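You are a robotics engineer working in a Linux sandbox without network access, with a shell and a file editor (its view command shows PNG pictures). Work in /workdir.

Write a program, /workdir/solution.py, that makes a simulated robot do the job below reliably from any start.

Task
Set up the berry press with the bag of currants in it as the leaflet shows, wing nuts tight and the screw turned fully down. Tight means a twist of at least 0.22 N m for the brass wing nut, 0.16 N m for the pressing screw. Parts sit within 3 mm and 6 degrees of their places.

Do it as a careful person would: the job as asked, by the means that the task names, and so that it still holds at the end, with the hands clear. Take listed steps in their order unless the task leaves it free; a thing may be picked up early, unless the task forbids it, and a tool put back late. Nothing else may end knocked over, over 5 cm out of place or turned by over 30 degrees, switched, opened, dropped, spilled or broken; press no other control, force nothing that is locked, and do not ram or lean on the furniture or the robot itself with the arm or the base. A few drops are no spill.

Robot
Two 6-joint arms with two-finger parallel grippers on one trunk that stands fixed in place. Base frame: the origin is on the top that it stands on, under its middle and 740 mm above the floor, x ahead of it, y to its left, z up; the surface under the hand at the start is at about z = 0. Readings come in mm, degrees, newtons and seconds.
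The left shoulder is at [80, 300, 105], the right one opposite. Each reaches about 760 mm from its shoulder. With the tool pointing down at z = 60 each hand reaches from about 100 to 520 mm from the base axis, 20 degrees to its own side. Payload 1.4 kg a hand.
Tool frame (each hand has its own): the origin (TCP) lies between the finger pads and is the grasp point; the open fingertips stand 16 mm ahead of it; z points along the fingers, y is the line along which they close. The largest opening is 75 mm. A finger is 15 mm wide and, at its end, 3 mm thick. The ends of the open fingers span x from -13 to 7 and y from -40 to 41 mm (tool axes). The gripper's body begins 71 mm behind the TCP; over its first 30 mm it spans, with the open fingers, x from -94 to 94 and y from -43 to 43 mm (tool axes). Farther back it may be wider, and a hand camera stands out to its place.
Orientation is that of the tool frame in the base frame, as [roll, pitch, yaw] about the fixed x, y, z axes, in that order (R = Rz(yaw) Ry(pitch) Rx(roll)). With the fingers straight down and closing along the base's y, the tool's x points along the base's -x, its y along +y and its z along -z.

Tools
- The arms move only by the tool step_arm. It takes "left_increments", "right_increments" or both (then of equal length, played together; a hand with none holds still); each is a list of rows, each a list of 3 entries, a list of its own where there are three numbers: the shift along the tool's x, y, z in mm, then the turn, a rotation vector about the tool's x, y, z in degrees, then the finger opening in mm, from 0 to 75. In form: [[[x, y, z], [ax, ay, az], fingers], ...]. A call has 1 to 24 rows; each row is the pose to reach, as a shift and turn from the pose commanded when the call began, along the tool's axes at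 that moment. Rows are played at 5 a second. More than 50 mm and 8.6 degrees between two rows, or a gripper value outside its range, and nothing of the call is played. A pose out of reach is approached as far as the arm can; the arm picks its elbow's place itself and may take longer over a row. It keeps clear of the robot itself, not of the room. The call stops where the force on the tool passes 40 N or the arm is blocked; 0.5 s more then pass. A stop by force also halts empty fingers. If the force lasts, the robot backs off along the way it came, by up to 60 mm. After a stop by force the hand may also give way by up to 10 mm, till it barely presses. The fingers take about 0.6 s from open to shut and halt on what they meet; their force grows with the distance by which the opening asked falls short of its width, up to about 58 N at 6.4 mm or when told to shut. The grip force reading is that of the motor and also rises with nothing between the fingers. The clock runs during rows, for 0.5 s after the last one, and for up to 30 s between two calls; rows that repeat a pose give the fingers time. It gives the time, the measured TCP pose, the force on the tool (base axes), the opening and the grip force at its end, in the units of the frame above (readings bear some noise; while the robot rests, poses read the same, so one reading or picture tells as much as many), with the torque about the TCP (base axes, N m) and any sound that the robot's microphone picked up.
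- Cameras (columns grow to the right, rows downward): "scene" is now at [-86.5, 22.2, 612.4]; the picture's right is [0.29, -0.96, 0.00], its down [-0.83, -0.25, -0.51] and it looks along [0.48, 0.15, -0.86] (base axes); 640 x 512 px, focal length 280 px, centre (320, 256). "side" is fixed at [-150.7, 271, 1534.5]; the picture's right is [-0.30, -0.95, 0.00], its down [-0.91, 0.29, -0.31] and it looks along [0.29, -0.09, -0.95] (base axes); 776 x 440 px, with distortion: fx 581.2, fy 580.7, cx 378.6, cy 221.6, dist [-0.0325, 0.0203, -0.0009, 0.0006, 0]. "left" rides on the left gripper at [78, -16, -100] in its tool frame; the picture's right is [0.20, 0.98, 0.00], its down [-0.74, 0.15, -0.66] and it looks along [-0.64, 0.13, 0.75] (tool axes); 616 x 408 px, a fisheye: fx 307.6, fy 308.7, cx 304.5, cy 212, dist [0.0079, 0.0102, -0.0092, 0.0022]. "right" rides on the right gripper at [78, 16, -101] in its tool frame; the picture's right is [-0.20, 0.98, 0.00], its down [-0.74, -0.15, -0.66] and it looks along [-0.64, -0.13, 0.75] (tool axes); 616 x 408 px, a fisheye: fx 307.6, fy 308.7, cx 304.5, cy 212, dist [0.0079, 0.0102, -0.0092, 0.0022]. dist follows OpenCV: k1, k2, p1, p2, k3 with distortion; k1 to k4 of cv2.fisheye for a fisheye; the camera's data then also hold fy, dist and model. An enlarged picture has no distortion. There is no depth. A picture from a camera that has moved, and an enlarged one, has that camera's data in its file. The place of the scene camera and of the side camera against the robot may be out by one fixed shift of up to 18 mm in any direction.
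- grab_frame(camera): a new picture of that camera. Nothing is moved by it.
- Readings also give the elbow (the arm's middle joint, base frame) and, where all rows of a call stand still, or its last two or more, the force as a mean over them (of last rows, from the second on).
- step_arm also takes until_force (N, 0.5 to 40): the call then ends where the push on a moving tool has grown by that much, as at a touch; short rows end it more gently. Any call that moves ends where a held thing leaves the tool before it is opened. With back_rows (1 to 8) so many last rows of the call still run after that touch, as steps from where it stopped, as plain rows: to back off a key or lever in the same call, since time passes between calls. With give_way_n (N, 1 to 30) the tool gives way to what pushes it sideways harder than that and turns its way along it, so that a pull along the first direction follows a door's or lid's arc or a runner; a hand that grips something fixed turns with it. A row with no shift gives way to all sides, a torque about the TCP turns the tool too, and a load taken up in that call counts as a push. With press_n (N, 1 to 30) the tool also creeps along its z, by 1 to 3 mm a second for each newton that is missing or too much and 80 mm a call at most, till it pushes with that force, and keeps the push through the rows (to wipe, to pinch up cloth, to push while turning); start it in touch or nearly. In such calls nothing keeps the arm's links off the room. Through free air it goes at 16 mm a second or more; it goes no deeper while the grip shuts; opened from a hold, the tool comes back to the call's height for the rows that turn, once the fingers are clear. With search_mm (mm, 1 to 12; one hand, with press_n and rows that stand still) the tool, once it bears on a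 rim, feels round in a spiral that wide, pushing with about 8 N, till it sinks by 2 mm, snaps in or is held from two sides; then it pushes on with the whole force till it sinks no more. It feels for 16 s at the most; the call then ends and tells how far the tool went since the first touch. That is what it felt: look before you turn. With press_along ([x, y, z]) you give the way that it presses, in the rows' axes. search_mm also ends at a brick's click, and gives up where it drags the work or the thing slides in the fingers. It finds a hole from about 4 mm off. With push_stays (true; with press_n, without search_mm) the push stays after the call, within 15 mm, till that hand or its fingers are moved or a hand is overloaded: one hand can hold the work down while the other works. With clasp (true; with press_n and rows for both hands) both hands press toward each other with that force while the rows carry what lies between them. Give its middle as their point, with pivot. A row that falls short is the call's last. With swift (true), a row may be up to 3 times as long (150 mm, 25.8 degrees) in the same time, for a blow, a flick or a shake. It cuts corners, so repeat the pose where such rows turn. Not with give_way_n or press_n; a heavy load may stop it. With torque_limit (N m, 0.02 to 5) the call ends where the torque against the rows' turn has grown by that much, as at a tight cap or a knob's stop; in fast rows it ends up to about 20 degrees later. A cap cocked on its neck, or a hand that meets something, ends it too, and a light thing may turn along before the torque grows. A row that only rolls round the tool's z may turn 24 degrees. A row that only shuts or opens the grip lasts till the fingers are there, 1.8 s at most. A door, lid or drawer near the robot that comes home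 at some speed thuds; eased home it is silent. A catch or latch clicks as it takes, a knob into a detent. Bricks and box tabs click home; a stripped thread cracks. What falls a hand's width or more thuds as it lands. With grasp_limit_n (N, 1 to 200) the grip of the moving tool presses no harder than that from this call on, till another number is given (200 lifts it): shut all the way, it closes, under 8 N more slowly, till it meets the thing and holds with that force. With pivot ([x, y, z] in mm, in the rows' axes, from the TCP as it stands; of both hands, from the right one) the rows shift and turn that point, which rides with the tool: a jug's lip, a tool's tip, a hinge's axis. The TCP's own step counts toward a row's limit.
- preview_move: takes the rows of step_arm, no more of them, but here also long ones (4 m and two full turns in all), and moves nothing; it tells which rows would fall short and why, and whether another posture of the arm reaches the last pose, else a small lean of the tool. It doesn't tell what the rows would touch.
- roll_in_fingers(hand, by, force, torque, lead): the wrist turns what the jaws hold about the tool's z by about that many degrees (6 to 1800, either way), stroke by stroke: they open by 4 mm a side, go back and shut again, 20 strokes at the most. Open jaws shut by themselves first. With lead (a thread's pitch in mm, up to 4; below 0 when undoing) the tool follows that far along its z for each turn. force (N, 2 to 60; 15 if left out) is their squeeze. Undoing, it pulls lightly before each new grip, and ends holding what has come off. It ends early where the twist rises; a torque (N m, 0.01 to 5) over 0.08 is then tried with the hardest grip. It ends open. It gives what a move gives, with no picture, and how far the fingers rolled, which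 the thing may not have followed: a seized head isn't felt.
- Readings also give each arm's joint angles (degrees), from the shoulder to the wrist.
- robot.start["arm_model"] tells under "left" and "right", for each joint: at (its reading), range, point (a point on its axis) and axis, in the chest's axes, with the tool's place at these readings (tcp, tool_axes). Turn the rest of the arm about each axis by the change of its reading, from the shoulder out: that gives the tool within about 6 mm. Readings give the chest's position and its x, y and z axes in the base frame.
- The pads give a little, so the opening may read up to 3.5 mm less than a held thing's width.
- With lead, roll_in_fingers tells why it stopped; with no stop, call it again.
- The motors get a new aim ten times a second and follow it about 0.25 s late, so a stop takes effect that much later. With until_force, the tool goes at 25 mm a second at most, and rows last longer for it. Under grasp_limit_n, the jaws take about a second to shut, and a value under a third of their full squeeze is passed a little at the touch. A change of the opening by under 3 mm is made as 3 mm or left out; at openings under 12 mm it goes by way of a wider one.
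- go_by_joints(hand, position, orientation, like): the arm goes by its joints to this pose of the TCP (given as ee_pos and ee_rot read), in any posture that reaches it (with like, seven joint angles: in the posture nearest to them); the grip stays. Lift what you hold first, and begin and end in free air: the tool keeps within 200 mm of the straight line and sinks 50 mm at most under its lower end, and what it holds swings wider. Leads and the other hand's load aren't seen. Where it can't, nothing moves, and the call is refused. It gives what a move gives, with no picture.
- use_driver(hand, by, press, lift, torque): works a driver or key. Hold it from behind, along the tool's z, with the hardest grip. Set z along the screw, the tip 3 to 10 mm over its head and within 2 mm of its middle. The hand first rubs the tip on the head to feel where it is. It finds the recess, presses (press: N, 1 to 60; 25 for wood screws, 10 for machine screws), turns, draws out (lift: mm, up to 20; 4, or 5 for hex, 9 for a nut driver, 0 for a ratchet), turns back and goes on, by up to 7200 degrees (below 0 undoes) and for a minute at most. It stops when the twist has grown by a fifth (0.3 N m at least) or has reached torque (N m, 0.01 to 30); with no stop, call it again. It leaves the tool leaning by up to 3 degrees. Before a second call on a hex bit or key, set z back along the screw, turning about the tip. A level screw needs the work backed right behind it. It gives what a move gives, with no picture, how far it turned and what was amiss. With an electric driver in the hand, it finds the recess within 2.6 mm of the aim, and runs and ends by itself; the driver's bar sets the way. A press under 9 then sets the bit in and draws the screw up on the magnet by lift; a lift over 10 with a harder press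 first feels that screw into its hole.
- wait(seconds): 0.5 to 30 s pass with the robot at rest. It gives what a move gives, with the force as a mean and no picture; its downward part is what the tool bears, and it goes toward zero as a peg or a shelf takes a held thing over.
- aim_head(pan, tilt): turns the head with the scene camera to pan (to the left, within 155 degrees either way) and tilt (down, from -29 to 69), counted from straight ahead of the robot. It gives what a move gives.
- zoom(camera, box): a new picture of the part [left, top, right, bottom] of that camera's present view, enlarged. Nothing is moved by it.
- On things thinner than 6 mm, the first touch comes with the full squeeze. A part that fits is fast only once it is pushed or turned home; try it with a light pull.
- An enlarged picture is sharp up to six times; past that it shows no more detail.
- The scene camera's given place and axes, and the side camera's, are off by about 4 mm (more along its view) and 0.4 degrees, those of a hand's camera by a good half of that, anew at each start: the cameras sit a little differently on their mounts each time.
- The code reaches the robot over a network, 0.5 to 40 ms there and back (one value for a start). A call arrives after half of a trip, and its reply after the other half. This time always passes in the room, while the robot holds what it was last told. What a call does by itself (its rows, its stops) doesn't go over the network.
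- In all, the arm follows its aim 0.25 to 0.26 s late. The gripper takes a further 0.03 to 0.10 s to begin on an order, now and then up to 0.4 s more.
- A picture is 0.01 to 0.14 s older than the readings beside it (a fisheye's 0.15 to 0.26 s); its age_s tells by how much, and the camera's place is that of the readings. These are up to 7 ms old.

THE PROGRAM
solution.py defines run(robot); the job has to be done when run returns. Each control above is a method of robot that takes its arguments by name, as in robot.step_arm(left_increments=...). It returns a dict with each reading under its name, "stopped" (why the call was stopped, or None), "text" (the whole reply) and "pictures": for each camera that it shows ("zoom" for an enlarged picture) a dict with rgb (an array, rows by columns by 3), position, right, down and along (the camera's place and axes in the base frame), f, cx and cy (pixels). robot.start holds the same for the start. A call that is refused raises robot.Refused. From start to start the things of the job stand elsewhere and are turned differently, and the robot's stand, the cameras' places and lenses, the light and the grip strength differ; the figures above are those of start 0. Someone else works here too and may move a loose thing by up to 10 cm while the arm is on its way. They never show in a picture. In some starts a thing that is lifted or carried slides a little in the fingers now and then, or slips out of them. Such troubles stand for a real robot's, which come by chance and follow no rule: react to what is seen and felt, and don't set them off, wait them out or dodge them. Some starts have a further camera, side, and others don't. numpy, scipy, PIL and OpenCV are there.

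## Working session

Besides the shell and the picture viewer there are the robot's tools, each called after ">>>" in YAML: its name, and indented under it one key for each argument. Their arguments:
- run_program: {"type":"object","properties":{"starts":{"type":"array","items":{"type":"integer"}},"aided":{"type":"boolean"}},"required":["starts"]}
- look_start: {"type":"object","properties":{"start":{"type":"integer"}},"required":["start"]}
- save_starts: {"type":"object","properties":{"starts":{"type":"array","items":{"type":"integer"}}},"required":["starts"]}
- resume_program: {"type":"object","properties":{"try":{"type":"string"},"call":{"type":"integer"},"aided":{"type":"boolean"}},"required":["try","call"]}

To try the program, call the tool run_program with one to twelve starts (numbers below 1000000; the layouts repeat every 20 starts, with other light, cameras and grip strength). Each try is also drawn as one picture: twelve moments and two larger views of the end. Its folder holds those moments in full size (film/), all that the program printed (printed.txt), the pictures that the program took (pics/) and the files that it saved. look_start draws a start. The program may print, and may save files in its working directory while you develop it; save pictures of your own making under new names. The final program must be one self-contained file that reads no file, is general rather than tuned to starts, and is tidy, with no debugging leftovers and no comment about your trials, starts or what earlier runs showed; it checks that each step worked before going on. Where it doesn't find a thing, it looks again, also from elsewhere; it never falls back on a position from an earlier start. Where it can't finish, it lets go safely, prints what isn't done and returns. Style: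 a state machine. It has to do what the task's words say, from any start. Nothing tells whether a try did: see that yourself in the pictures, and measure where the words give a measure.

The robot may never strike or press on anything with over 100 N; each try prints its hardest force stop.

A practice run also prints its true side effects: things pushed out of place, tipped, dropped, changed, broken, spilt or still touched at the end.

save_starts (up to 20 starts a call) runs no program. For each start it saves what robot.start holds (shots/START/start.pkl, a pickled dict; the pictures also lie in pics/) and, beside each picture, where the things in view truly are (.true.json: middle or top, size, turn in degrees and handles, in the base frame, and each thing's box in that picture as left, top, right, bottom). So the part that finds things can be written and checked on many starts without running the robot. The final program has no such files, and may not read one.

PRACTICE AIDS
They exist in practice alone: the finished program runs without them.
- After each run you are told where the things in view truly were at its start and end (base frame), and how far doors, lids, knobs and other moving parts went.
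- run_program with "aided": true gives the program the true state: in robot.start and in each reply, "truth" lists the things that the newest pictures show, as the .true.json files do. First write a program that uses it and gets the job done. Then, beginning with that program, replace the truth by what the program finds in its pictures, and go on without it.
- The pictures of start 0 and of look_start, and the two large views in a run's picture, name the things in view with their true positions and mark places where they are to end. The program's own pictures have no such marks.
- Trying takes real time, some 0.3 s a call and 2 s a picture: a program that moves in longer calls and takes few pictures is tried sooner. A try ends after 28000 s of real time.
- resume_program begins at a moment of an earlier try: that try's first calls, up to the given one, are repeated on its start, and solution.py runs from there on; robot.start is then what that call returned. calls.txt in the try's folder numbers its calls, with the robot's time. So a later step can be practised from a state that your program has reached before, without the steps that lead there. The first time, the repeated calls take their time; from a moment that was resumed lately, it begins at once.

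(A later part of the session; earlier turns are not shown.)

```bash
cd /workdir/dev; cat src/f_rig.py src/h_places.py src/i_job.py
```

```text
# ---------------------------------------------------------------------------------- the robot

ROW_SHIFT, ROW_TURN, ROWS_PER_CALL, ROWS_PER_SECOND = 48, 8.3, 24, 5


class Trouble(Exception):
    """Something did not go as it should."""


class Rig:
    """The robot's controls. It keeps each tool's commanded pose, its aim, and gives the readings to the belief."""

    def __init__(self, robot, belief):
        self.robot, self.belief = robot, belief
        self.reply, self.read, self.gap = None, {}, {}
        self.asked_gap = dict.fromkeys(SIDE, WIDE_OPEN)
        self.take(robot.start)
        self.aim = dict(self.read)
        self.view = Picture("scene", robot.start["pictures"]["scene"])

    def take(self, reply):
        self.reply = reply
        for hand in SIDE:
            pose = shift(*reply[hand + "_ee_pos"])
            pose[:3, :3] = Rotation.from_euler("xyz", reply[hand + "_ee_rot"], degrees=True).as_matrix()
            self.read[hand], self.gap[hand] = pose, reply[hand + "_finger_gap"]
            joints = solve(shoulder(hand), pose)
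            if np.isfinite(joints).all():
                self.belief.moved(hand, joints)
        return reply

    def force(self, hand):
        return np.array(self.reply[hand + "_ft_force"])

    def play(self, hand, poses, **options):
        """Command tool poses, given as the readings would give them. Returns why it stopped, or None."""
        if not np.isfinite(poses).all():
            raise Trouble("a pose is out of reach")
        for first in range(0, len(poses), ROWS_PER_CALL):
            some = poses[first:first + ROWS_PER_CALL]
            rows = [[row[:3], row[3:], float(self.asked_gap[hand])] for row in untwist(inv(self.aim[hand]) @ some).tolist()]
            self.take(self.robot.step_arm(**{hand + "_increments": rows}, **options))
            lost = self.reply["stopped"] or "press_n" in options or "out of reach" in self.reply["text"]
            self.aim[hand] = self.read[hand] if lost else some[-1]
            if self.reply["stopped"]:
                return self.reply["stopped"]
        return None

    def travel(self, hand, waypoints, strides):
        """Move through free air along straight lines in joint space, by so many mm a row."""
        self.aim[hand], poses = self.read[hand], []
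        for (start, end), stride in zip(itertools.pairwise([self.belief.joints[hand], *waypoints]), strides):
            fine = links(shoulder(hand), np.linspace(start, end, 60))[-1]
            moves = untwist(inv(fine[:-1]) @ fine[1:])
            sizes = np.maximum(norm(moves[:, :3]) / stride, norm(moves[:, 3:]) / min(ROW_TURN, stride / 3))
            rows = np.r_[0, np.cumsum(sizes + 1e-9)]
            shares = np.interp(np.linspace(0, rows[-1], int(1.05 * rows[-1]) + 2)[1:], rows, np.linspace(0, 1, 60))
            poses += list(links(shoulder(hand), start + shares[:, None] * (end - start))[-1])
        stopped = self.play(hand, np.array(poses + poses[-1:]))
        if stopped:
            raise Trouble(f"the {hand} arm was stopped: {stopped}")

    def go(self, hand, joints):
        """Move to these joint readings by a way that is clear for the arm and for what it holds."""
        held = self.belief.held_by(hand)
        load = apply(self.belief.relative(held, hand), kind_of(held).shape.cloud(7)) if held else None
        gap = self.gap[hand] if held else self.asked_gap[hand]
        route = Room(self.belief, hand).route(joints, gap, load) if joint_room(joints) > 0 else None
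        if route is None:
            raise Trouble(f"there is no clear way for the {hand} arm")
        out, across, back = route
        self.travel(hand, out + across + back, [13] * len(out) + [30 if held else ROW_SHIFT] * len(across) + [13] * len(back))

    def parked(self, hand):
        return norm(self.belief.joints[hand] - park_joints(hand)) < 10

    def park(self, hand):
        if not self.parked(hand):
            self.go(hand, park_joints(hand))

    def readings_for(self, hand, tools):
        return links(shoulder(hand), self.belief.joints_for(hand, tools))[-1]

    def glide(self, hand, tool, speed=60, **options):
        """Move the command by as much as the tool truly lacks to a pose. Returns why it stopped, or None."""
        start = self.belief.pose(hand)
        step = untwist(inv(start) @ tool)
        count = int(max(norm(step[:3]) * ROWS_PER_SECOND / speed, norm(step[3:]) / 5)) + 1
        shares = np.r_[np.linspace(0, 1, count + 1)[1:], 1]
        lead = inv(self.read[hand]) @ self.aim[hand]
        return self.play(hand, self.readings_for(hand, start @ twist(shares[:, None] * step)) @ lead, **options)

    def nudge(self, hand, offset, speed=30, **options):
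        return self.glide(hand, shift(*offset) @ self.belief.pose(hand), speed, **options)

    def relax(self, hand):
        """Stop pushing: take the command back to where the tool is."""
        step = untwist(inv(self.aim[hand]) @ self.read[hand])
        if norm(step[:3]) > 1.5:
            self.play(hand, self.aim[hand] @ twist(np.outer([0.3, 0.6, 0.9], step)))

    def grip(self, hand, gap, rows=1, **options):
        self.asked_gap[hand] = gap
        self.play(hand, np.array([self.aim[hand]] * rows), **options)
        return self.gap[hand]

    def picture(self, camera):
        return Picture(camera, self.robot.grab_frame(camera=camera)["pictures"][camera])

    def close_up(self, point, radius):
        """An enlarged picture of the scene camera round a point. The head turns there if need be."""
        def frame():
            centre = apply(inv(self.belief.eye(self.view)), [point])[0]
            pixels = self.view.project(centre + radius * np.vstack([np.eye(3), -np.eye(3)]))
            return pixels.min(0), pixels.max(0)

        if not self.view.shows(np.array(frame()), 0).all():
            ray = np.array(point) - (0, 0, self.view.stated[2, 3])
            pan, tilt = np.degrees([np.arctan2(ray[1], ray[0] + 80), np.arctan2(-ray[2], norm(ray[:2]) + 80)])
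            self.take(self.robot.aim_head(pan=float(pan), tilt=float(min(tilt, 66))))
            self.view = self.picture("scene")
        low, high = frame()
        size = self.view.size * np.clip(((high - low) / self.view.size).max(), 1 / 6, 1)
        corner = np.clip((low + high - size) / 2, 0, self.view.size - size)
        reply = self.robot.zoom(camera="scene", box=[*corner.tolist(), *(corner + size).tolist()])
        return Picture("scene", reply["pictures"]["zoom"])


# ---------------------------------------------------------------------------------- the leaflet's places

GRID_SEAT, HALF_SEAT = RECESS_FLOOR + 0.2, TRAY_FLOOR + 1
PIN_SEAT = HALF_SEAT + TOP_LUG - PIN_SHAFT
BAG_SEAT = GRID_SEAT + GRID_HEIGHT
DISC_SEAT = BAG_SEAT + 55
NUT_START, SCREW_START = POST_TOP, POST_SHOULDER + YOKE_HUB
LIFTS = {"grid": 25, "half": 25, "pin": 45, "bag": 25, "disc": 25, "yoke": 25, "nut": 25, "screw": 45}
SQUEEZE = {"grid": 30, "half": 40, "pin": 40, "bag": 20, "disc": 30, "yoke": 40, "nut": 30, "screw": 50}


@dataclass(frozen=True, eq=False)
class Step:
    """A step of the leaflet: a part's seat in the press's axes and the offsets by which it comes there.

    The part lines up with those of the steps that guide it, in the shares of their twist that are given.
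    """
    title: str
    seat: np.ndarray
    way: tuple
    guides: tuple = ()
    shares: tuple = (1, 1, 0, 0, 0, 1)

    @property
    def kind(self):
        return self.title.split()[-1]

    @property
    def tracks(self):
        """The runs of poses by which the part may come, one for each turn that the seat allows."""
        turns = turn(Z, np.arange(0, 360, 15)) if self.kind in ("nut", "screw") else symmetries(KINDS[self.kind])
        return shift(*np.transpose(self.way)) @ (self.seat @ turns)[:, None]


def down(*heights):
    return tuple((0, 0, height) for height in heights)


BASKET = ("left half", "right half")
STEPS = (
    Step("grid", shift(z=GRID_SEAT), down(36, 9, 0)),
    Step("left half", shift(z=HALF_SEAT) @ turn(Z, 90), ((0, 7, 32), (0, 3, 13), (0, 0, 0.8)), ("grid",), (0.6, 0, 0, 0, 0, 0)),
    Step("right half", shift(z=HALF_SEAT) @ turn(Z, -90), ((0, -18, 28), (0, -19, 2.5), (0, -18, 0.5), (0, 0, 0.5)),
         ("left half",), (1, 1, 1, 0, 0, 1)),
    Step("front pin", shift(-LUG_SPACING, 0, PIN_SEAT), down(78, 66, 30, 4), BASKET),
    Step("back pin", shift(LUG_SPACING, 0, PIN_SEAT), down(78, 66, 30, 4), BASKET),
    Step("bag", shift(z=BAG_SEAT), down(100, 85, 40, 0), BASKET),
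    Step("disc", shift(z=DISC_SEAT), down(48, 30, 15, 0), BASKET),
    Step("yoke", shift(z=POST_SHOULDER), down(48, 36, 0)),
    Step("left nut", shift(0, POST_SPACING, NUT_START), down(16, 4, -6)),
    Step("right nut", shift(0, -POST_SPACING, NUT_START), down(16, 4, -6)),
    Step("screw", shift(z=SCREW_START), down(18, 4, -6), ("yoke",)),
)
PARTS = ("grid", "half 1", "half 2", "pin 1", "pin 2", "bag", "disc", "yoke", "nut 1", "nut 2", "screw")


# ---------------------------------------------------------------------------------- the job

SLIP = np.array([1.5, 0.2, 1.5, 0.5, 3, 0.5])


class Job:
    """The state machine. Each state is a method that returns the next one."""

    def __init__(self, robot):
        self.belief = Belief()
        self.rig = Rig(robot, self.belief)
        self.eyes = Eyes(self.rig)
        self.done, self.seats = {}, {}
        self.name = self.move = None

    @property
    def step(self):
        return STEPS[len(self.done)]

    @property
    def hand(self):
        return self.move.hand

    @property
    def kind(self):
        return self.name.split()[0]

    def run(self):
        state = self.begin
        while state:
            state = state()

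    def begin(self):
        for hand in SIDE:
            self.rig.travel(hand, [self.belief.joints[hand] - (0, 30, 0, 0, 0, 0), park_joints(hand)], [ROW_SHIFT] * 2)
        self.eyes.survey()
        self.eyes.glance("press")
        return self.calibrate

    def calibrate(self):
        """Learn each arm's errors by looking at the press in different postures."""
        for hand in reversed(SIDE):
            for wrist in ((0, 0), (40, 70), (-40, 70), (-40, -70), (40, -70)):
                for joints in viewpoints(self.belief, hand, self.belief.middle("press"), 270, wrist)[:1]:
                    self.rig.go(hand, joints)
                    self.eyes.measure(self.rig.picture(hand), "press")
            if hand == "right":
                self.rig.park(hand)
        return self.plan

    def anchor(self):
        """The axes in which the present step's seat is given: the press's, moved along with the guides."""
        errors = [untwist(self.belief.relative(self.done[guide], "press") @ inv(self.seats[guide]))
                  for guide in self.step.guides]
        return self.belief.pose("press") @ twist(np.mean(errors or [np.zeros(6)], 0) * self.step.shares)

    def base(self):
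        return self.anchor() if self.move.final else HERE

    def plan(self):
        if len(self.done) == len(STEPS):
            return None
        kind = self.step.kind
        names = [name for name in PARTS if name.startswith(kind) and name not in self.done.values()]
        for self.name in names:
            if self.name not in self.belief.places:
                return self.search
        tracks = self.anchor() @ self.step.tracks
        moves = {name: plan_move(self.belief, name, tracks, LIFTS[kind], self.rests_for(name)) for name in names}
        self.name = min((name for name in moves if moves[name]), key=lambda name: moves[name].cost)
        self.move = moves[self.name]
        self.move.track = inv(self.base()) @ self.move.track
        place = self.belief.places[self.name]
        place.remainder = place.remainder @ self.move.symmetry
        return self.approach

    def search(self):
        """Look for the present part over the whole table."""
        for hand in SIDE:
            self.rig.park(hand)
        if not self.eyes.identify(self.name, self.eyes.table_views()):
            raise Trouble(f"the {self.kind} is nowhere to be seen")
        return self.plan

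    def hunt(self):
        """The part is not where it was: look for it round there."""
        name = "holder" if self.belief.places[self.name].parent == "holder" else self.name
        centre = self.belief.middle(name)
        self.rig.park(self.hand)
        if name == "holder":
            for other in [other for other, place in self.belief.places.items() if place.parent == name]:
                del self.belief.places[other]
        del self.belief.places[name]
        found = self.eyes.identify(name, [self.eyes.top_view(self.rig.close_up(centre, 210), centre, 120)])
        return self.plan if found else self.search

    def rests_for(self, name):
        if name.startswith("pin"):
            return []
        if name == "screw":
            return self.belief.pose("holder") @ SCREW_HOLE @ shift(z=HOLDER_FLOOR) @ turn(Z, np.arange(0, 180, 20))
        return free_spots(self.belief, name)

    def grasping(self):
        return self.belief.pose(self.name) @ self.move.grasp.tool

    def placing(self, pose):
        return self.base() @ pose @ self.belief.relative(self.hand, self.name)

    def look_at_pick(self, doubt=None):
        picture = self.rig.picture(self.hand)
        parent = self.belief.places[self.name].parent
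        if parent == "holder":
            seen = self.eyes.measure(picture, parent, doubt and on_top(parent, doubt, doubt))
            return self.eyes.measure(picture, self.name) and seen
        return self.eyes.measure(picture, self.name, doubt and on_top(self.name, doubt, doubt))

    def approach(self):
        hand = self.hand
        self.rig.park(*set(SIDE) - {hand})
        self.rig.asked_gap[hand] = self.move.grasp.opening
        self.rig.go(hand, self.belief.joints_for(hand, back_off(self.grasping(), HOVER)))
        return self.grasp if self.look_at_pick(2) else self.hunt

    def grasp(self):
        hand, grasp = self.hand, self.move.grasp
        for distance in (16, 0):
            self.rig.glide(hand, back_off(self.grasping(), distance), 40)
            self.look_at_pick()
        if norm(self.grasping()[:3, 3] - self.belief.pose(hand)[:3, 3]) > 1.2:
            self.rig.glide(hand, self.grasping())
        gap = self.rig.grip(hand, 0, 3, grasp_limit_n=SQUEEZE[self.kind])
        if not grasp.width - 5 < gap < grasp.width + 3:
            raise Trouble("not gripped")
        self.belief.hand_on(self.name, hand, inv(grasp.tool), (1, 0, 1, 0, 1, grasp.round), (0.5, 0.3, 0.5, 1, 1, 1),
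                            inv(grasp.tool) @ grasp.frame)
        self.rig.nudge(hand, (0, 0, LIFTS[self.kind]), 50)
        self.eyes.measure(self.rig.picture(hand), self.name, SLIP)
        return self.carry

    def look(self, doubt=None):
        picture = self.rig.picture(self.hand)
        seen = self.eyes.measure(picture, self.name, doubt)
        if self.move.final:
            for name in ("press", *(self.done[guide] for guide in self.step.guides)):
                self.eyes.measure(picture, name, None if name == "press" else on_top(name, 0.3, 0.2))
        return seen

    def miss(self, pose):
        """How far the part's farthest corner is from where it would be at a pose."""
        corners = kind_of(self.name).shape.corners
        return norm(apply(self.belief.pose(self.name), corners) - apply(self.base() @ pose, corners)).max()

    def steer(self, pose, tolerance, tries=4):
        """Bring the held part to a pose, looking and correcting."""
        for _ in range(tries):
            self.rig.glide(self.hand, self.placing(pose), 30)
            self.look(SLIP / 4)
            if self.miss(pose) < tolerance:
                return True
        return False

    def carry(self):
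        self.rig.go(self.hand, self.belief.joints_for(self.hand, self.placing(self.move.track[0])))
        self.look(SLIP)
        return self.fit

    def fit(self):
        track = self.move.track
        if self.kind == "half" and self.move.final:
            for pose in track[1:]:
                self.steer(pose, 1 if pose is track[-1] else 1.3)
        else:
            self.steer(track[1], 0.9)
            for pose in track[2:]:
                if self.rig.nudge(self.hand, (self.base() @ pose)[:3, 3] - self.belief.pose(self.name)[:3, 3], 20, until_force=10):
                    self.look(SLIP / 2)
                    break
                self.look(SLIP / 2)
        return self.release

    def release(self):
        hand, seat = self.hand, self.move.track[-1]
        if self.move.final:
            seat = shift(*-np.array(self.step.way[-1])) @ seat
        self.rig.relax(hand)
        self.rig.grip(hand, self.move.grasp.opening)
        self.belief.hand_on(self.name, "press" if self.move.final else "table", seat, (1, 1, 0, 0, 0, 1), (1.5, 1.5, 2, 1, 1, 1))
        self.rig.glide(hand, back_off(self.belief.pose(hand), HOVER))
        self.look()
        if self.move.final:
            self.seats[self.step.title], self.done[self.step.title] = seat, self.name
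        return self.plan


def run(robot):
    Job(robot).run()
```

```bash
cd /workdir/dev; cat src/c_vision.py src/d_belief.py
```

```text
# ---------------------------------------------------------------------------------- pictures

EDGE_BINS = 8
EDGE_CONTRAST = 0.05


def edge_maps(image, spread):
    """For each direction of an edge's normal, how clearly such an edge lies near each pixel."""
    gx, gy = (cv2.Sobel(image, cv2.CV_32F, *order, scale=0.25) for order in ((1, 0), (0, 1)))
    xx, yy, xy = (cv2.transform(a * b, np.ones((1, 3))) for a, b in ((gx, gx), (gy, gy), (gx, gy)))
    power, angle = cv2.magnitude(xx - yy, 2 * xy), cv2.phase(xx - yy, 2 * xy)
    strength = power / (power + EDGE_CONTRAST ** 2)
    disc = cv2.getStructuringElement(cv2.MORPH_ELLIPSE, (2 * spread + 1,) * 2)
    maps = np.stack([cv2.GaussianBlur(cv2.dilate(
        strength * np.maximum(np.cos(angle - np.float32(2 * np.pi * k / EDGE_BINS)), 0) ** 2, disc), (0, 0), 0.6 * spread)
        for k in range(EDGE_BINS)])
    return maps - 0.5 * maps.mean(0)


def edge_bin(normals):
    return np.round(np.arctan2(normals[..., 1], normals[..., 0]) * EDGE_BINS / np.pi).astype(int) % EDGE_BINS


class Picture:
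    """A camera's picture. Points and poses given to it are in the camera's axes."""

    def __init__(self, camera, data):
        self.camera, self.rgb = camera, data["rgb"]
        self.size = np.array(self.rgb.shape[1::-1])
        self.focal = np.array([data["f"], data.get("fy", data["f"])])
        self.centre = np.array([data["cx"], data["cy"]]) - 0.5
        self.fisheye = data["dist"] if data.get("model") == "fisheye" else None
        u, _, v = np.linalg.svd(np.array([data["right"], data["down"], data["along"]]).T)
        self.stated = shift(*data["position"])
        self.stated[:3, :3] = u @ v

    @cached_property
    def image(self):
        return cv2.GaussianBlur(np.sqrt(self.rgb.astype(np.float32) / 255), (0, 0), 0.7)

    @cached_property
    def edges(self):
        return edge_maps(self.image, 2)

    def project(self, points):
        if self.fisheye is None:
            return points[..., :2] / np.maximum(points[..., 2:], 1e-3) * self.focal + self.centre
        off_axis = norm(points[..., :2]) + 1e-9
        angle = np.arctan2(off_axis, points[..., 2])
        bent = angle * np.polyval([*self.fisheye[::-1], 1], np.minimum(angle ** 2, 2.5))
        return points[..., :2] * (bent / off_axis)[..., None] * self.focal + self.centre

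    def shows(self, pixels, border=5):
        return ((pixels > border) & (pixels < self.size - 1 - border)).all(-1)

    def motion(self, pose, points):
        """How far each point of a body moves in the picture with each number of the body's twist."""
        steps = apply(pose @ twist(np.eye(6) * 0.01), points)
        return np.moveaxis(self.project(steps) - self.project(apply(pose, points)), 0, -1) / 0.01

    def crossings(self, pixels, normals, reach):
        """Along each normal, the offsets of the edges that cross it and how clear they are."""
        offsets = np.arange(-reach - 2, reach + 3.0)
        profile = 0
        for aside in (-1.5, 0, 1.5):
            line = (pixels + aside * normals[:, ::-1] * (1, -1))[:, None] + normals[:, None] * offsets[:, None]
            profile = profile + cv2.remap(self.image, line.astype(np.float32), None, cv2.INTER_LINEAR,
                                          borderMode=cv2.BORDER_REPLICATE) / 3
        slope = norm(profile[:, 2:] - profile[:, :-2])
        before, at, after = slope[:, :-2], slope[:, 1:-1], slope[:, 2:]
        peak = (at > before) & (at >= after)
        return (offsets[2:-2] + peak * 0.5 * (before - after) / np.minimum(before - 2 * at + after, -1e-9),
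                peak * at ** 2 / (at ** 2 + EDGE_CONTRAST ** 2))


def hidden(points, bodies):
    """Which points the bodies, pairs of a shape and its pose, hide from an eye at the origin."""
    result = np.zeros(len(points), bool)
    ranges = norm(points)
    rays = (points / ranges[:, None]).astype(np.float32)
    for shape, pose in bodies:
        near = np.flatnonzero(~result & (norm(np.cross(rays, apply(pose, [shape.centre]))) < shape.radius))
        if not len(near):
            continue
        corners, normals = apply(pose, shape.corners), shape.normals @ pose[:3, :3].T
        heights = (corners[shape.faces[:, 0]] * normals).sum(1)
        facing = np.flatnonzero(heights < 0)
        a, b, c = corners[shape.faces[facing]].swapaxes(0, 1)
        ray, face = np.nonzero(np.logical_and.reduce(
            [rays[near] @ np.cross(u, v).T.astype(np.float32) <= 0 for u, v in ((a, b), (b, c), (c, a))]))
        ray, face = near[ray], facing[face]
        slant = np.minimum((rays[ray] * normals[face]).sum(1), -1e-9)
        behind = ranges[ray] - heights[face] / slant
        result[ray[(behind > 0.4) & (behind * -slant > 0.05)]] = True
    return result


def behind_balls(points, centres, radii):
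    ranges = norm(points)[:, None]
    along = points @ centres.T / ranges
    return ((norm(centres) ** 2 - along ** 2 < radii ** 2) & (along > 0) & (along < ranges)).any(1)


def outline(shape, pose, spacing):
    """Points of a body's creases and contours that an eye at the origin sees, and their tangents."""
    eye = inv(pose)[:3, 3]
    facing = ((eye - shape.corners[shape.faces[:, 0]]) * shape.normals).sum(1) > 0
    first, second = facing[shape.edges[:, 2]], facing[shape.edges[:, 3]]
    start, end = shape.corners[shape.edges[(first != second) | (first & (shape.edges[:, 4] > 0)), :2]].swapaxes(0, 1)
    rays = (start + end) / 2 - eye
    lengths = norm(np.cross(end - start, rays)) / norm(rays) + 1e-9
    total = np.r_[0, np.cumsum(lengths)]
    marks = np.arange(spacing / 2, total[-1], spacing)
    edge = np.searchsorted(total, marks) - 1
    tangents = (end - start)[edge]
    points = start[edge] + tangents * ((marks - total[edge]) / lengths[edge])[:, None]
    seen = ~hidden(apply(pose, points), [(shape, pose)])
    return points[seen], (tangents / norm(tangents)[:, None])[seen]


@dataclass
class Match:
    """A body's pose in a picture, the information on its twist, and the share of its edges that were found."""
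    pose: np.ndarray
    information: np.ndarray
    quality: float
    points: int


class Fit:
    """Fits a shape to a picture, near an expected pose with a given covariance of its twist."""

    def __init__(self, picture, shape, pose, covariance, covered):
        self.picture, self.shape, self.pose, self.covered = picture, shape, pose, covered
        self.covariance = covariance + 1e-6 * np.eye(6)
        distance = norm(apply(pose, [shape.centre]))[0]
        self.spacing = max(2.5 * distance / picture.focal[0], shape.radius / 45)

    def trace(self, pose):
        """The visible edge points, their pixels and their normals in the picture."""
        points, tangents = outline(self.shape, pose, self.spacing)
        seen = apply(pose, points)
        pixels = self.picture.project(seen)
        keep = self.picture.shows(pixels) & (seen[:, 2] > 15)
        keep[keep] = ~self.covered(seen[keep])
        along = self.picture.project(apply(pose, (points + 0.05 * tangents)[keep])) - pixels[keep]
        return points[keep], pixels[keep], along[:, ::-1] * (-1, 1) / (norm(along)[:, None] + 1e-12)

    def guesses(self):
        """The best twists on a lattice over the ways in which the body's picture is uncertain."""
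        points, pixels, normals = self.trace(self.pose)
        if len(points) < 12:
            return []
        some = slice(None, None, len(points) // 150 + 1)
        points, pixels, normals = points[some], pixels[some], normals[some]
        root = np.linalg.cholesky(self.covariance)
        motion = self.picture.motion(self.pose, points) @ root
        _, spreads, modes = np.linalg.svd(np.einsum("ni,nij->nj", normals, motion) / np.sqrt(len(points)), False)
        if spreads[0] < 1:
            return [np.zeros(6)]
        step = 1.5
        while np.prod(2 * np.round(3.2 * spreads / step) + 1) > 30000:
            step *= 1.15
        counts = np.round(3.2 * spreads / step)
        lattice = np.stack(np.meshgrid(*[np.arange(-n, n + 1) * step / s for n, s in zip(counts, spreads + 1e-9)]), -1)
        lattice = lattice.reshape(-1, 6)
        lattice = lattice[norm(lattice) < 4]
        moved = (lattice @ modes).astype(np.float32) @ motion.reshape(-1, 6).T.astype(np.float32)
        moved = np.clip(moved.reshape(len(lattice), -1, 2) + (pixels + 0.5).astype(np.float32), 0, self.picture.size - 1)
        moved = moved.astype(np.int32)
        scores = self.picture.edges[edge_bin(normals), moved[..., 1], moved[..., 0]].mean(1) - 0.003 * norm(lattice) ** 2
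        found, least = [], scores.max() - 0.06
        while len(found) < 3 and scores.max() > least:
            best = lattice[scores.argmax()]
            found.append(root @ (best @ modes))
            scores[norm((lattice - best) * spreads) < 2.5 * step] = -1
        return found

    def refine(self, guess):
        prior = np.linalg.inv(self.covariance)
        for widths in ((3, 2), (1.4, 1), (0.8, 0.8)):
            pose = self.pose @ twist(guess)
            points, pixels, normals = self.trace(pose)
            if len(points) < 12:
                return None
            slopes = np.einsum("ni,nij->nj", normals, self.picture.motion(pose, points))
            offsets, clarity = self.picture.crossings(pixels, normals, int(3 * widths[0] + 2))
            change = np.zeros(6)
            for width in np.repeat(widths, 4):
                misses = offsets - (slopes @ change)[:, None]
                votes = clarity * np.exp(-0.5 * (misses / width) ** 2)
                weights = 1 / (votes.sum(1) + 0.15) / max(width, 1) ** 2
                information = slopes.T @ (slopes * (weights * votes.sum(1))[:, None])
                pull = slopes.T @ (weights * (votes * misses).sum(1))
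                change += np.linalg.solve(information + prior, pull - prior @ (guess + change))
            guess = untwist(inv(self.pose) @ pose @ twist(change))
        unbiased = np.linalg.solve(information + 0.05 * np.eye(6), prior @ guess)
        quality = (clarity * (abs(misses) < 1.2)).max(1).mean()
        return Match(self.pose @ twist(guess + unbiased), information, quality, len(points))

    def best(self):
        matches = filter(None, map(self.refine, self.guesses()))
        return max(matches, key=lambda match: match.quality, default=None)


COLOURS = ("green", "purple", "brass", "dark", "steel", "pale")


def colour_maps(rgb):
    """How much each pixel has of each colour, judged against the wood of the table."""
    red, green, blue = np.moveaxis(np.log(cv2.blur(rgb, (3, 3)) + np.float32(8)), -1, 0)
    tints = np.stack([green - red, blue - green, (red + green + blue) / 3])
    wood = (abs(tints[:2] + 0.3) < 0.2).all(0)
    if wood.any():
        wood &= tints[2] >= np.percentile(tints[2][wood], 40)
        tints -= np.median(tints[:, wood], 1)[:, None, None]
    greener, bluer, lighter = tints
    excess = (greener - 0.35, np.minimum(bluer - greener, bluer) - 0.14, -bluer - 0.33,
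              np.minimum(-lighter - 0.3, 0.22 - greener),
              np.minimum.reduce([-lighter - 0.1, greener + bluer - 0.08, 0.4 - greener]),
              np.minimum.reduce([greener - 0.12, bluer - 0.1, lighter + 0.4]))
    return np.clip(0.5 + 6 * np.stack(excess), 0, 1)


@cache
def template(kind, rest, bearing, height):
    """Edge points, their tangents and surface points of a thing at rest, seen from a direction."""
    shape, pose = kind.shape, centred(kind, rest)
    eye = turn(Z, bearing) @ turn(Y, -height) @ shift(600)
    points, tangents = outline(shape, inv(eye) @ pose, shape.radius / 15)
    surface = shape.cloud(shape.radius / 6)
    surface = surface[~hidden(apply(inv(eye) @ pose, surface), [(shape, inv(eye) @ pose)])]
    some, few = (np.linspace(0, len(rows) - 1, count).astype(int) for rows, count in ((points, 72), (surface, 24)))
    return np.vstack([apply(pose, points[some]), apply(pose, points[some] + tangents[some]), apply(pose, surface[few])])


def centred(kind, rest):
    """The pose of a thing that lies on the table with its middle over the origin."""
    middle = apply(kind.rests[rest], [kind.shape.centre])[0]
    return shift(-middle[0], -middle[1]) @ kind.rests[rest]


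class TopView:
    """A picture laid flat on the table, in which things are sought at every place and turn within a square."""
    PIXEL, LEVEL, CELL, STEP = 1.25, 15, 120, 4
    UNSEEN = 0.22

    def __init__(self, picture, eye, covered, centre, reach, margin):
        self.picture, self.eye, self.centre, self.reach = picture, eye[:3, 3], np.array(centre[:2]), reach
        self.corner = self.centre - reach - margin
        axis = np.arange(0, 2 * (reach + margin), self.PIXEL)
        points = apply(inv(eye) @ shift(*self.corner, self.LEVEL), np.stack(np.meshgrid(axis, axis, [0]), -1)[:, :, 0])
        pixels = picture.project(points).astype(np.float32)
        edges = edge_maps(cv2.remap(picture.image, pixels, None, cv2.INTER_LINEAR), 3)
        colours = [cv2.remap(layer, pixels, None, cv2.INTER_LINEAR) for layer in colour_maps(picture.rgb)]
        self.maps = np.concatenate([edges, colours]).astype(np.float32)
        self.maps[:, ~picture.shows(pixels, 3)] = self.UNSEEN
        self.rays = points[2::5, 2::5]
        self.hide(covered)

    def hide(self, covered):
        """Leave out what something else covers."""
        unseen = covered(self.rays.reshape(-1, 3)).reshape(self.rays.shape[:2]).astype(np.uint8)
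        unseen = cv2.resize(unseen, self.maps.shape[1:], interpolation=cv2.INTER_NEAREST)
        self.maps[:, cv2.dilate(unseen, np.ones((5, 5), np.uint8)) > 0] = self.UNSEEN

    def search(self, kind, rest):
        """Candidates for a thing, as pairs of a score and a pose."""
        count = int(np.ceil(2 * self.reach / self.CELL))
        offsets = (np.arange(count) + 0.5) * 2 * self.reach / count - self.reach
        found = []
        for offset in itertools.product(offsets, offsets):
            cell = self.centre + offset
            span = self.reach / count + kind.shape.radius
            low, high = (np.maximum((cell + side * span - self.corner) / self.PIXEL, 0).astype(int) for side in (-1, 1))
            colour = self.maps[EDGE_BINS + COLOURS.index(kind.colour or "dark"), low[1]:high[1], low[0]:high[0]]
            if (colour > 0.6).sum() * self.PIXEL ** 2 > 0.05 * kind.shape.radius ** 2:
                found += self.search_cell(kind, rest, cell, self.reach / count)
        return found

    def search_cell(self, kind, rest, cell, reach):
        period = kind.period if abs(kind.rests[rest][2, 2]) > 0.999 else 360
        yaws = np.linspace(0, period, int(period * min(kind.shape.radius, 100) / 400) + 1, endpoint=False)
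        eye = self.eye - (*cell, 0)
        bearing, height = np.degrees([np.arctan2(eye[1], eye[0]), np.arctan2(eye[2], norm(eye[:2]))])
        points = apply(turn(Z, yaws), [template(kind, rest, round((bearing - yaw) / 20) * 20 % 360,
                                                round(height / 14) * 14) for yaw in yaws])
        scale = (eye[2] - self.LEVEL) / np.maximum(eye[2] - points[..., 2:], 30)
        flat = eye[:2] + (points[..., :2] - eye[:2]) * scale
        layers = np.full(points.shape[:2], EDGE_BINS + COLOURS.index(kind.colour or "dark"))
        layers[:, 72:144] = edge_bin((flat[:, 72:144] - flat[:, :72])[..., ::-1] * (-1, 1))
        steps = np.arange(-reach, reach + self.STEP, self.STEP)
        size = self.maps.shape[1]
        index = ((flat + cell - self.corner)[:, 72:, :, None] + scale[:, 72:, :, None] * steps) / self.PIXEL + 0.5
        index = np.clip(index, 0, size - 1).astype(np.int32)
        rows = ((layers[:, 72:, None] * size + index[:, :, 1]) * size).astype(np.int32)
        scores = np.empty((len(yaws), len(steps), len(steps)))
        for k in range(len(yaws)):
            values = self.maps.take(rows[k, :, None, :] + index[k, :, 0, :, None])
            scores[k] = values[:72].mean(0) * (np.minimum(0.4 + values[72:].mean(0), 1) if kind.colour else 1)
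        found = []
        for _ in range(2):
            k, i, j = np.unravel_index(scores.argmax(), scores.shape)
            pose = shift(cell[0] + steps[i], cell[1] + steps[j]) @ turn(Z, yaws[k]) @ centred(kind, rest)
            found.append((scores[k, i, j], pose))
            scores[:, np.hypot(*np.ix_(steps - steps[i], steps - steps[j])) < 25] = -1
        return found


# ---------------------------------------------------------------------------------- the belief

ON_TOP = np.array([1, 1, 0, 0, 0, 1])
ARM_WANDER = np.array([0.9, 0.9, 0.9, 0.25, 0.25, 0.25])


@dataclass
class Place:
    """A thing's pose is its parent's, then the pivot, an uncertain twist about it, and the remainder."""
    parent: str
    pivot: np.ndarray
    remainder: np.ndarray


class Belief:
    """A Kalman filter over the errors of the arms and cameras and the places of the things.

    Methods that take a state also take a stack of states, which gives their derivatives.
    """

    def __init__(self):
        self.state, self.covariance = np.zeros(0), np.zeros((0, 0))
        self.slots, self.places, self.joints = {}, {}, {}
        self.define("head shift", [11, 11, 11])
        self.define("head mount", [3, 3, 5, 0.4, 0.4, 0.4])
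        for hand in SIDE:
            self.define(hand + " base", [4, 4, 4, 0.8, 0.8, 0.8], [0, 0, -3, 0, -0.8, 0])
            self.define(hand + " zeros", [1.5, 1.5, 1.5, 2.2, 2.2, 2.2])
            self.define(hand + " sag", [0, 0.06, 0.06, 0.3, 0.5, 0], [0, 0.1, 0.07, 0.4, 0.7, 0])
            self.define(hand + " wander", ARM_WANDER)
            self.define(hand + " mount", [1.8, 1.8, 3.5, 0.25, 0.25, 0.25])

    def define(self, key, sigmas, mean=0):
        if key not in self.slots:
            self.slots[key] = slice(len(self.state), len(self.state) + len(sigmas))
            self.state, self.covariance = np.pad(self.state, (0, len(sigmas))), np.pad(self.covariance, (0, len(sigmas)))
        slot = self.slots[key]
        self.state[slot] = mean
        self.covariance[slot] = self.covariance[:, slot] = 0
        self.loosen(key, sigmas)

    def loosen(self, key, sigmas):
        self.covariance[self.slots[key], self.slots[key]] += np.diag(np.square(sigmas))

    def value(self, key, state=None):
        return (self.state if state is None else state)[..., self.slots[key]]

    def moved(self, hand, joints):
        """Take an arm's new joint readings. What was known of its small errors fades as it moves."""
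        travel = norm(joints - self.joints.get(hand, joints))
        self.joints[hand] = joints
        if travel > 0.02:
            kept, slot = np.exp(-(travel + 1.5) / 30), self.slots[hand + " wander"]
            self.state[slot] *= kept
            self.covariance[slot] *= kept
            self.covariance[:, slot] *= kept
            self.loosen(hand + " wander", ARM_WANDER * np.sqrt(1 - kept ** 2))

    def base(self, hand, state=None):
        return shoulder(hand) @ shift(z=-105) @ twist(self.value(hand + " base", state)) @ shift(z=105)

    def joint_errors(self, hand, joints, state=None):
        return self.value(hand + " zeros", state) + self.value(hand + " sag", state) * gravity_torques(joints)

    def frames(self, hand, joints=None, state=None):
        """Where an arm's links and tool truly are at these joint readings."""
        joints = self.joints[hand] if joints is None else joints
        frames = links(self.base(hand, state), joints + self.joint_errors(hand, joints, state))
        return frames[:-1] + [frames[-1] @ twist(self.value(hand + " wander", state))]

    def joints_for(self, hand, tool):
        """The joint readings at which the tool truly is at a pose."""
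        true = solve(self.base(hand), tool @ inv(twist(self.value(hand + " wander"))))
        return true - self.joint_errors(hand, true - self.joint_errors(hand, true))

    def pose(self, name, state=None):
        """The pose of a hand's tool or of a thing, in the base frame."""
        if name == "table":
            return HERE
        if name in SIDE:
            return self.frames(name, state=state)[-1]
        place = self.places[name]
        return self.pose(place.parent, state) @ place.pivot @ twist(self.value(name, state)) @ place.remainder

    def relative(self, name, other):
        return inv(self.pose(other)) @ self.pose(name)

    def middle(self, name):
        return apply(self.pose(name), [kind_of(name).shape.centre])[0]

    def held_by(self, hand):
        return next((name for name, place in self.places.items() if place.parent == hand), None)

    def eye(self, picture, state=None):
        """The true pose of the camera that has just taken this picture."""
        camera = picture.camera
        if camera == "scene":
            error = shift(*np.moveaxis(self.value("head shift", state), -1, 0))
            return error @ picture.stated @ twist(self.value("head mount", state))
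        mount = inv(links(shoulder(camera), self.joints[camera])[-1]) @ picture.stated
        return self.pose(camera, state) @ mount @ twist(self.value(camera + " mount", state))

    def linearise(self, function):
        """A pose that depends on the state, and the derivative of its twist."""
        pose = function(self.state)
        varied = function(self.state + 1e-3 * np.eye(len(self.state)))
        return pose, untwist(inv(pose) @ varied).T / 1e-3

    def put(self, name, parent, pose, sigmas, about=None):
        """Start afresh with a thing at a pose on its parent, uncertain about a pivot in the parent's axes."""
        pivot = shift(*apply(pose, [kind_of(name).shape.centre])[0]) if about is None else about
        self.places[name] = Place(parent, pivot, inv(pivot) @ pose)
        self.define(name, sigmas)

    def hand_on(self, name, parent, pose, kept, sigmas, about=None):
        """Give a thing a new parent. The twist from this pose on it is kept in part, and else settles to zero."""
        pivot = shift(*pose[:3, 3]) if about is None else about
        place = Place(parent, pivot, inv(pivot) @ pose)

        def offset(state):
            return untwist(inv(self.pose(parent, state) @ pivot) @ self.pose(name, state) @ inv(place.remainder)) * kept

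        mean, slot = offset(self.state), self.slots[name]
        change = np.eye(len(self.state))
        change[slot] = (offset(self.state + 1e-3 * change) - mean).T / 1e-3
        self.state[slot], self.covariance = mean, change @ self.covariance @ change.T
        self.places[name] = place
        self.loosen(name, sigmas)

    def observe(self, slopes, miss, noise):
        gain = np.linalg.solve(slopes @ self.covariance @ slopes.T + noise, slopes @ self.covariance).T
        self.state = self.state + gain @ miss
        self.covariance = self.covariance - gain @ slopes @ self.covariance
        self.covariance = (self.covariance + self.covariance.T) / 2
```

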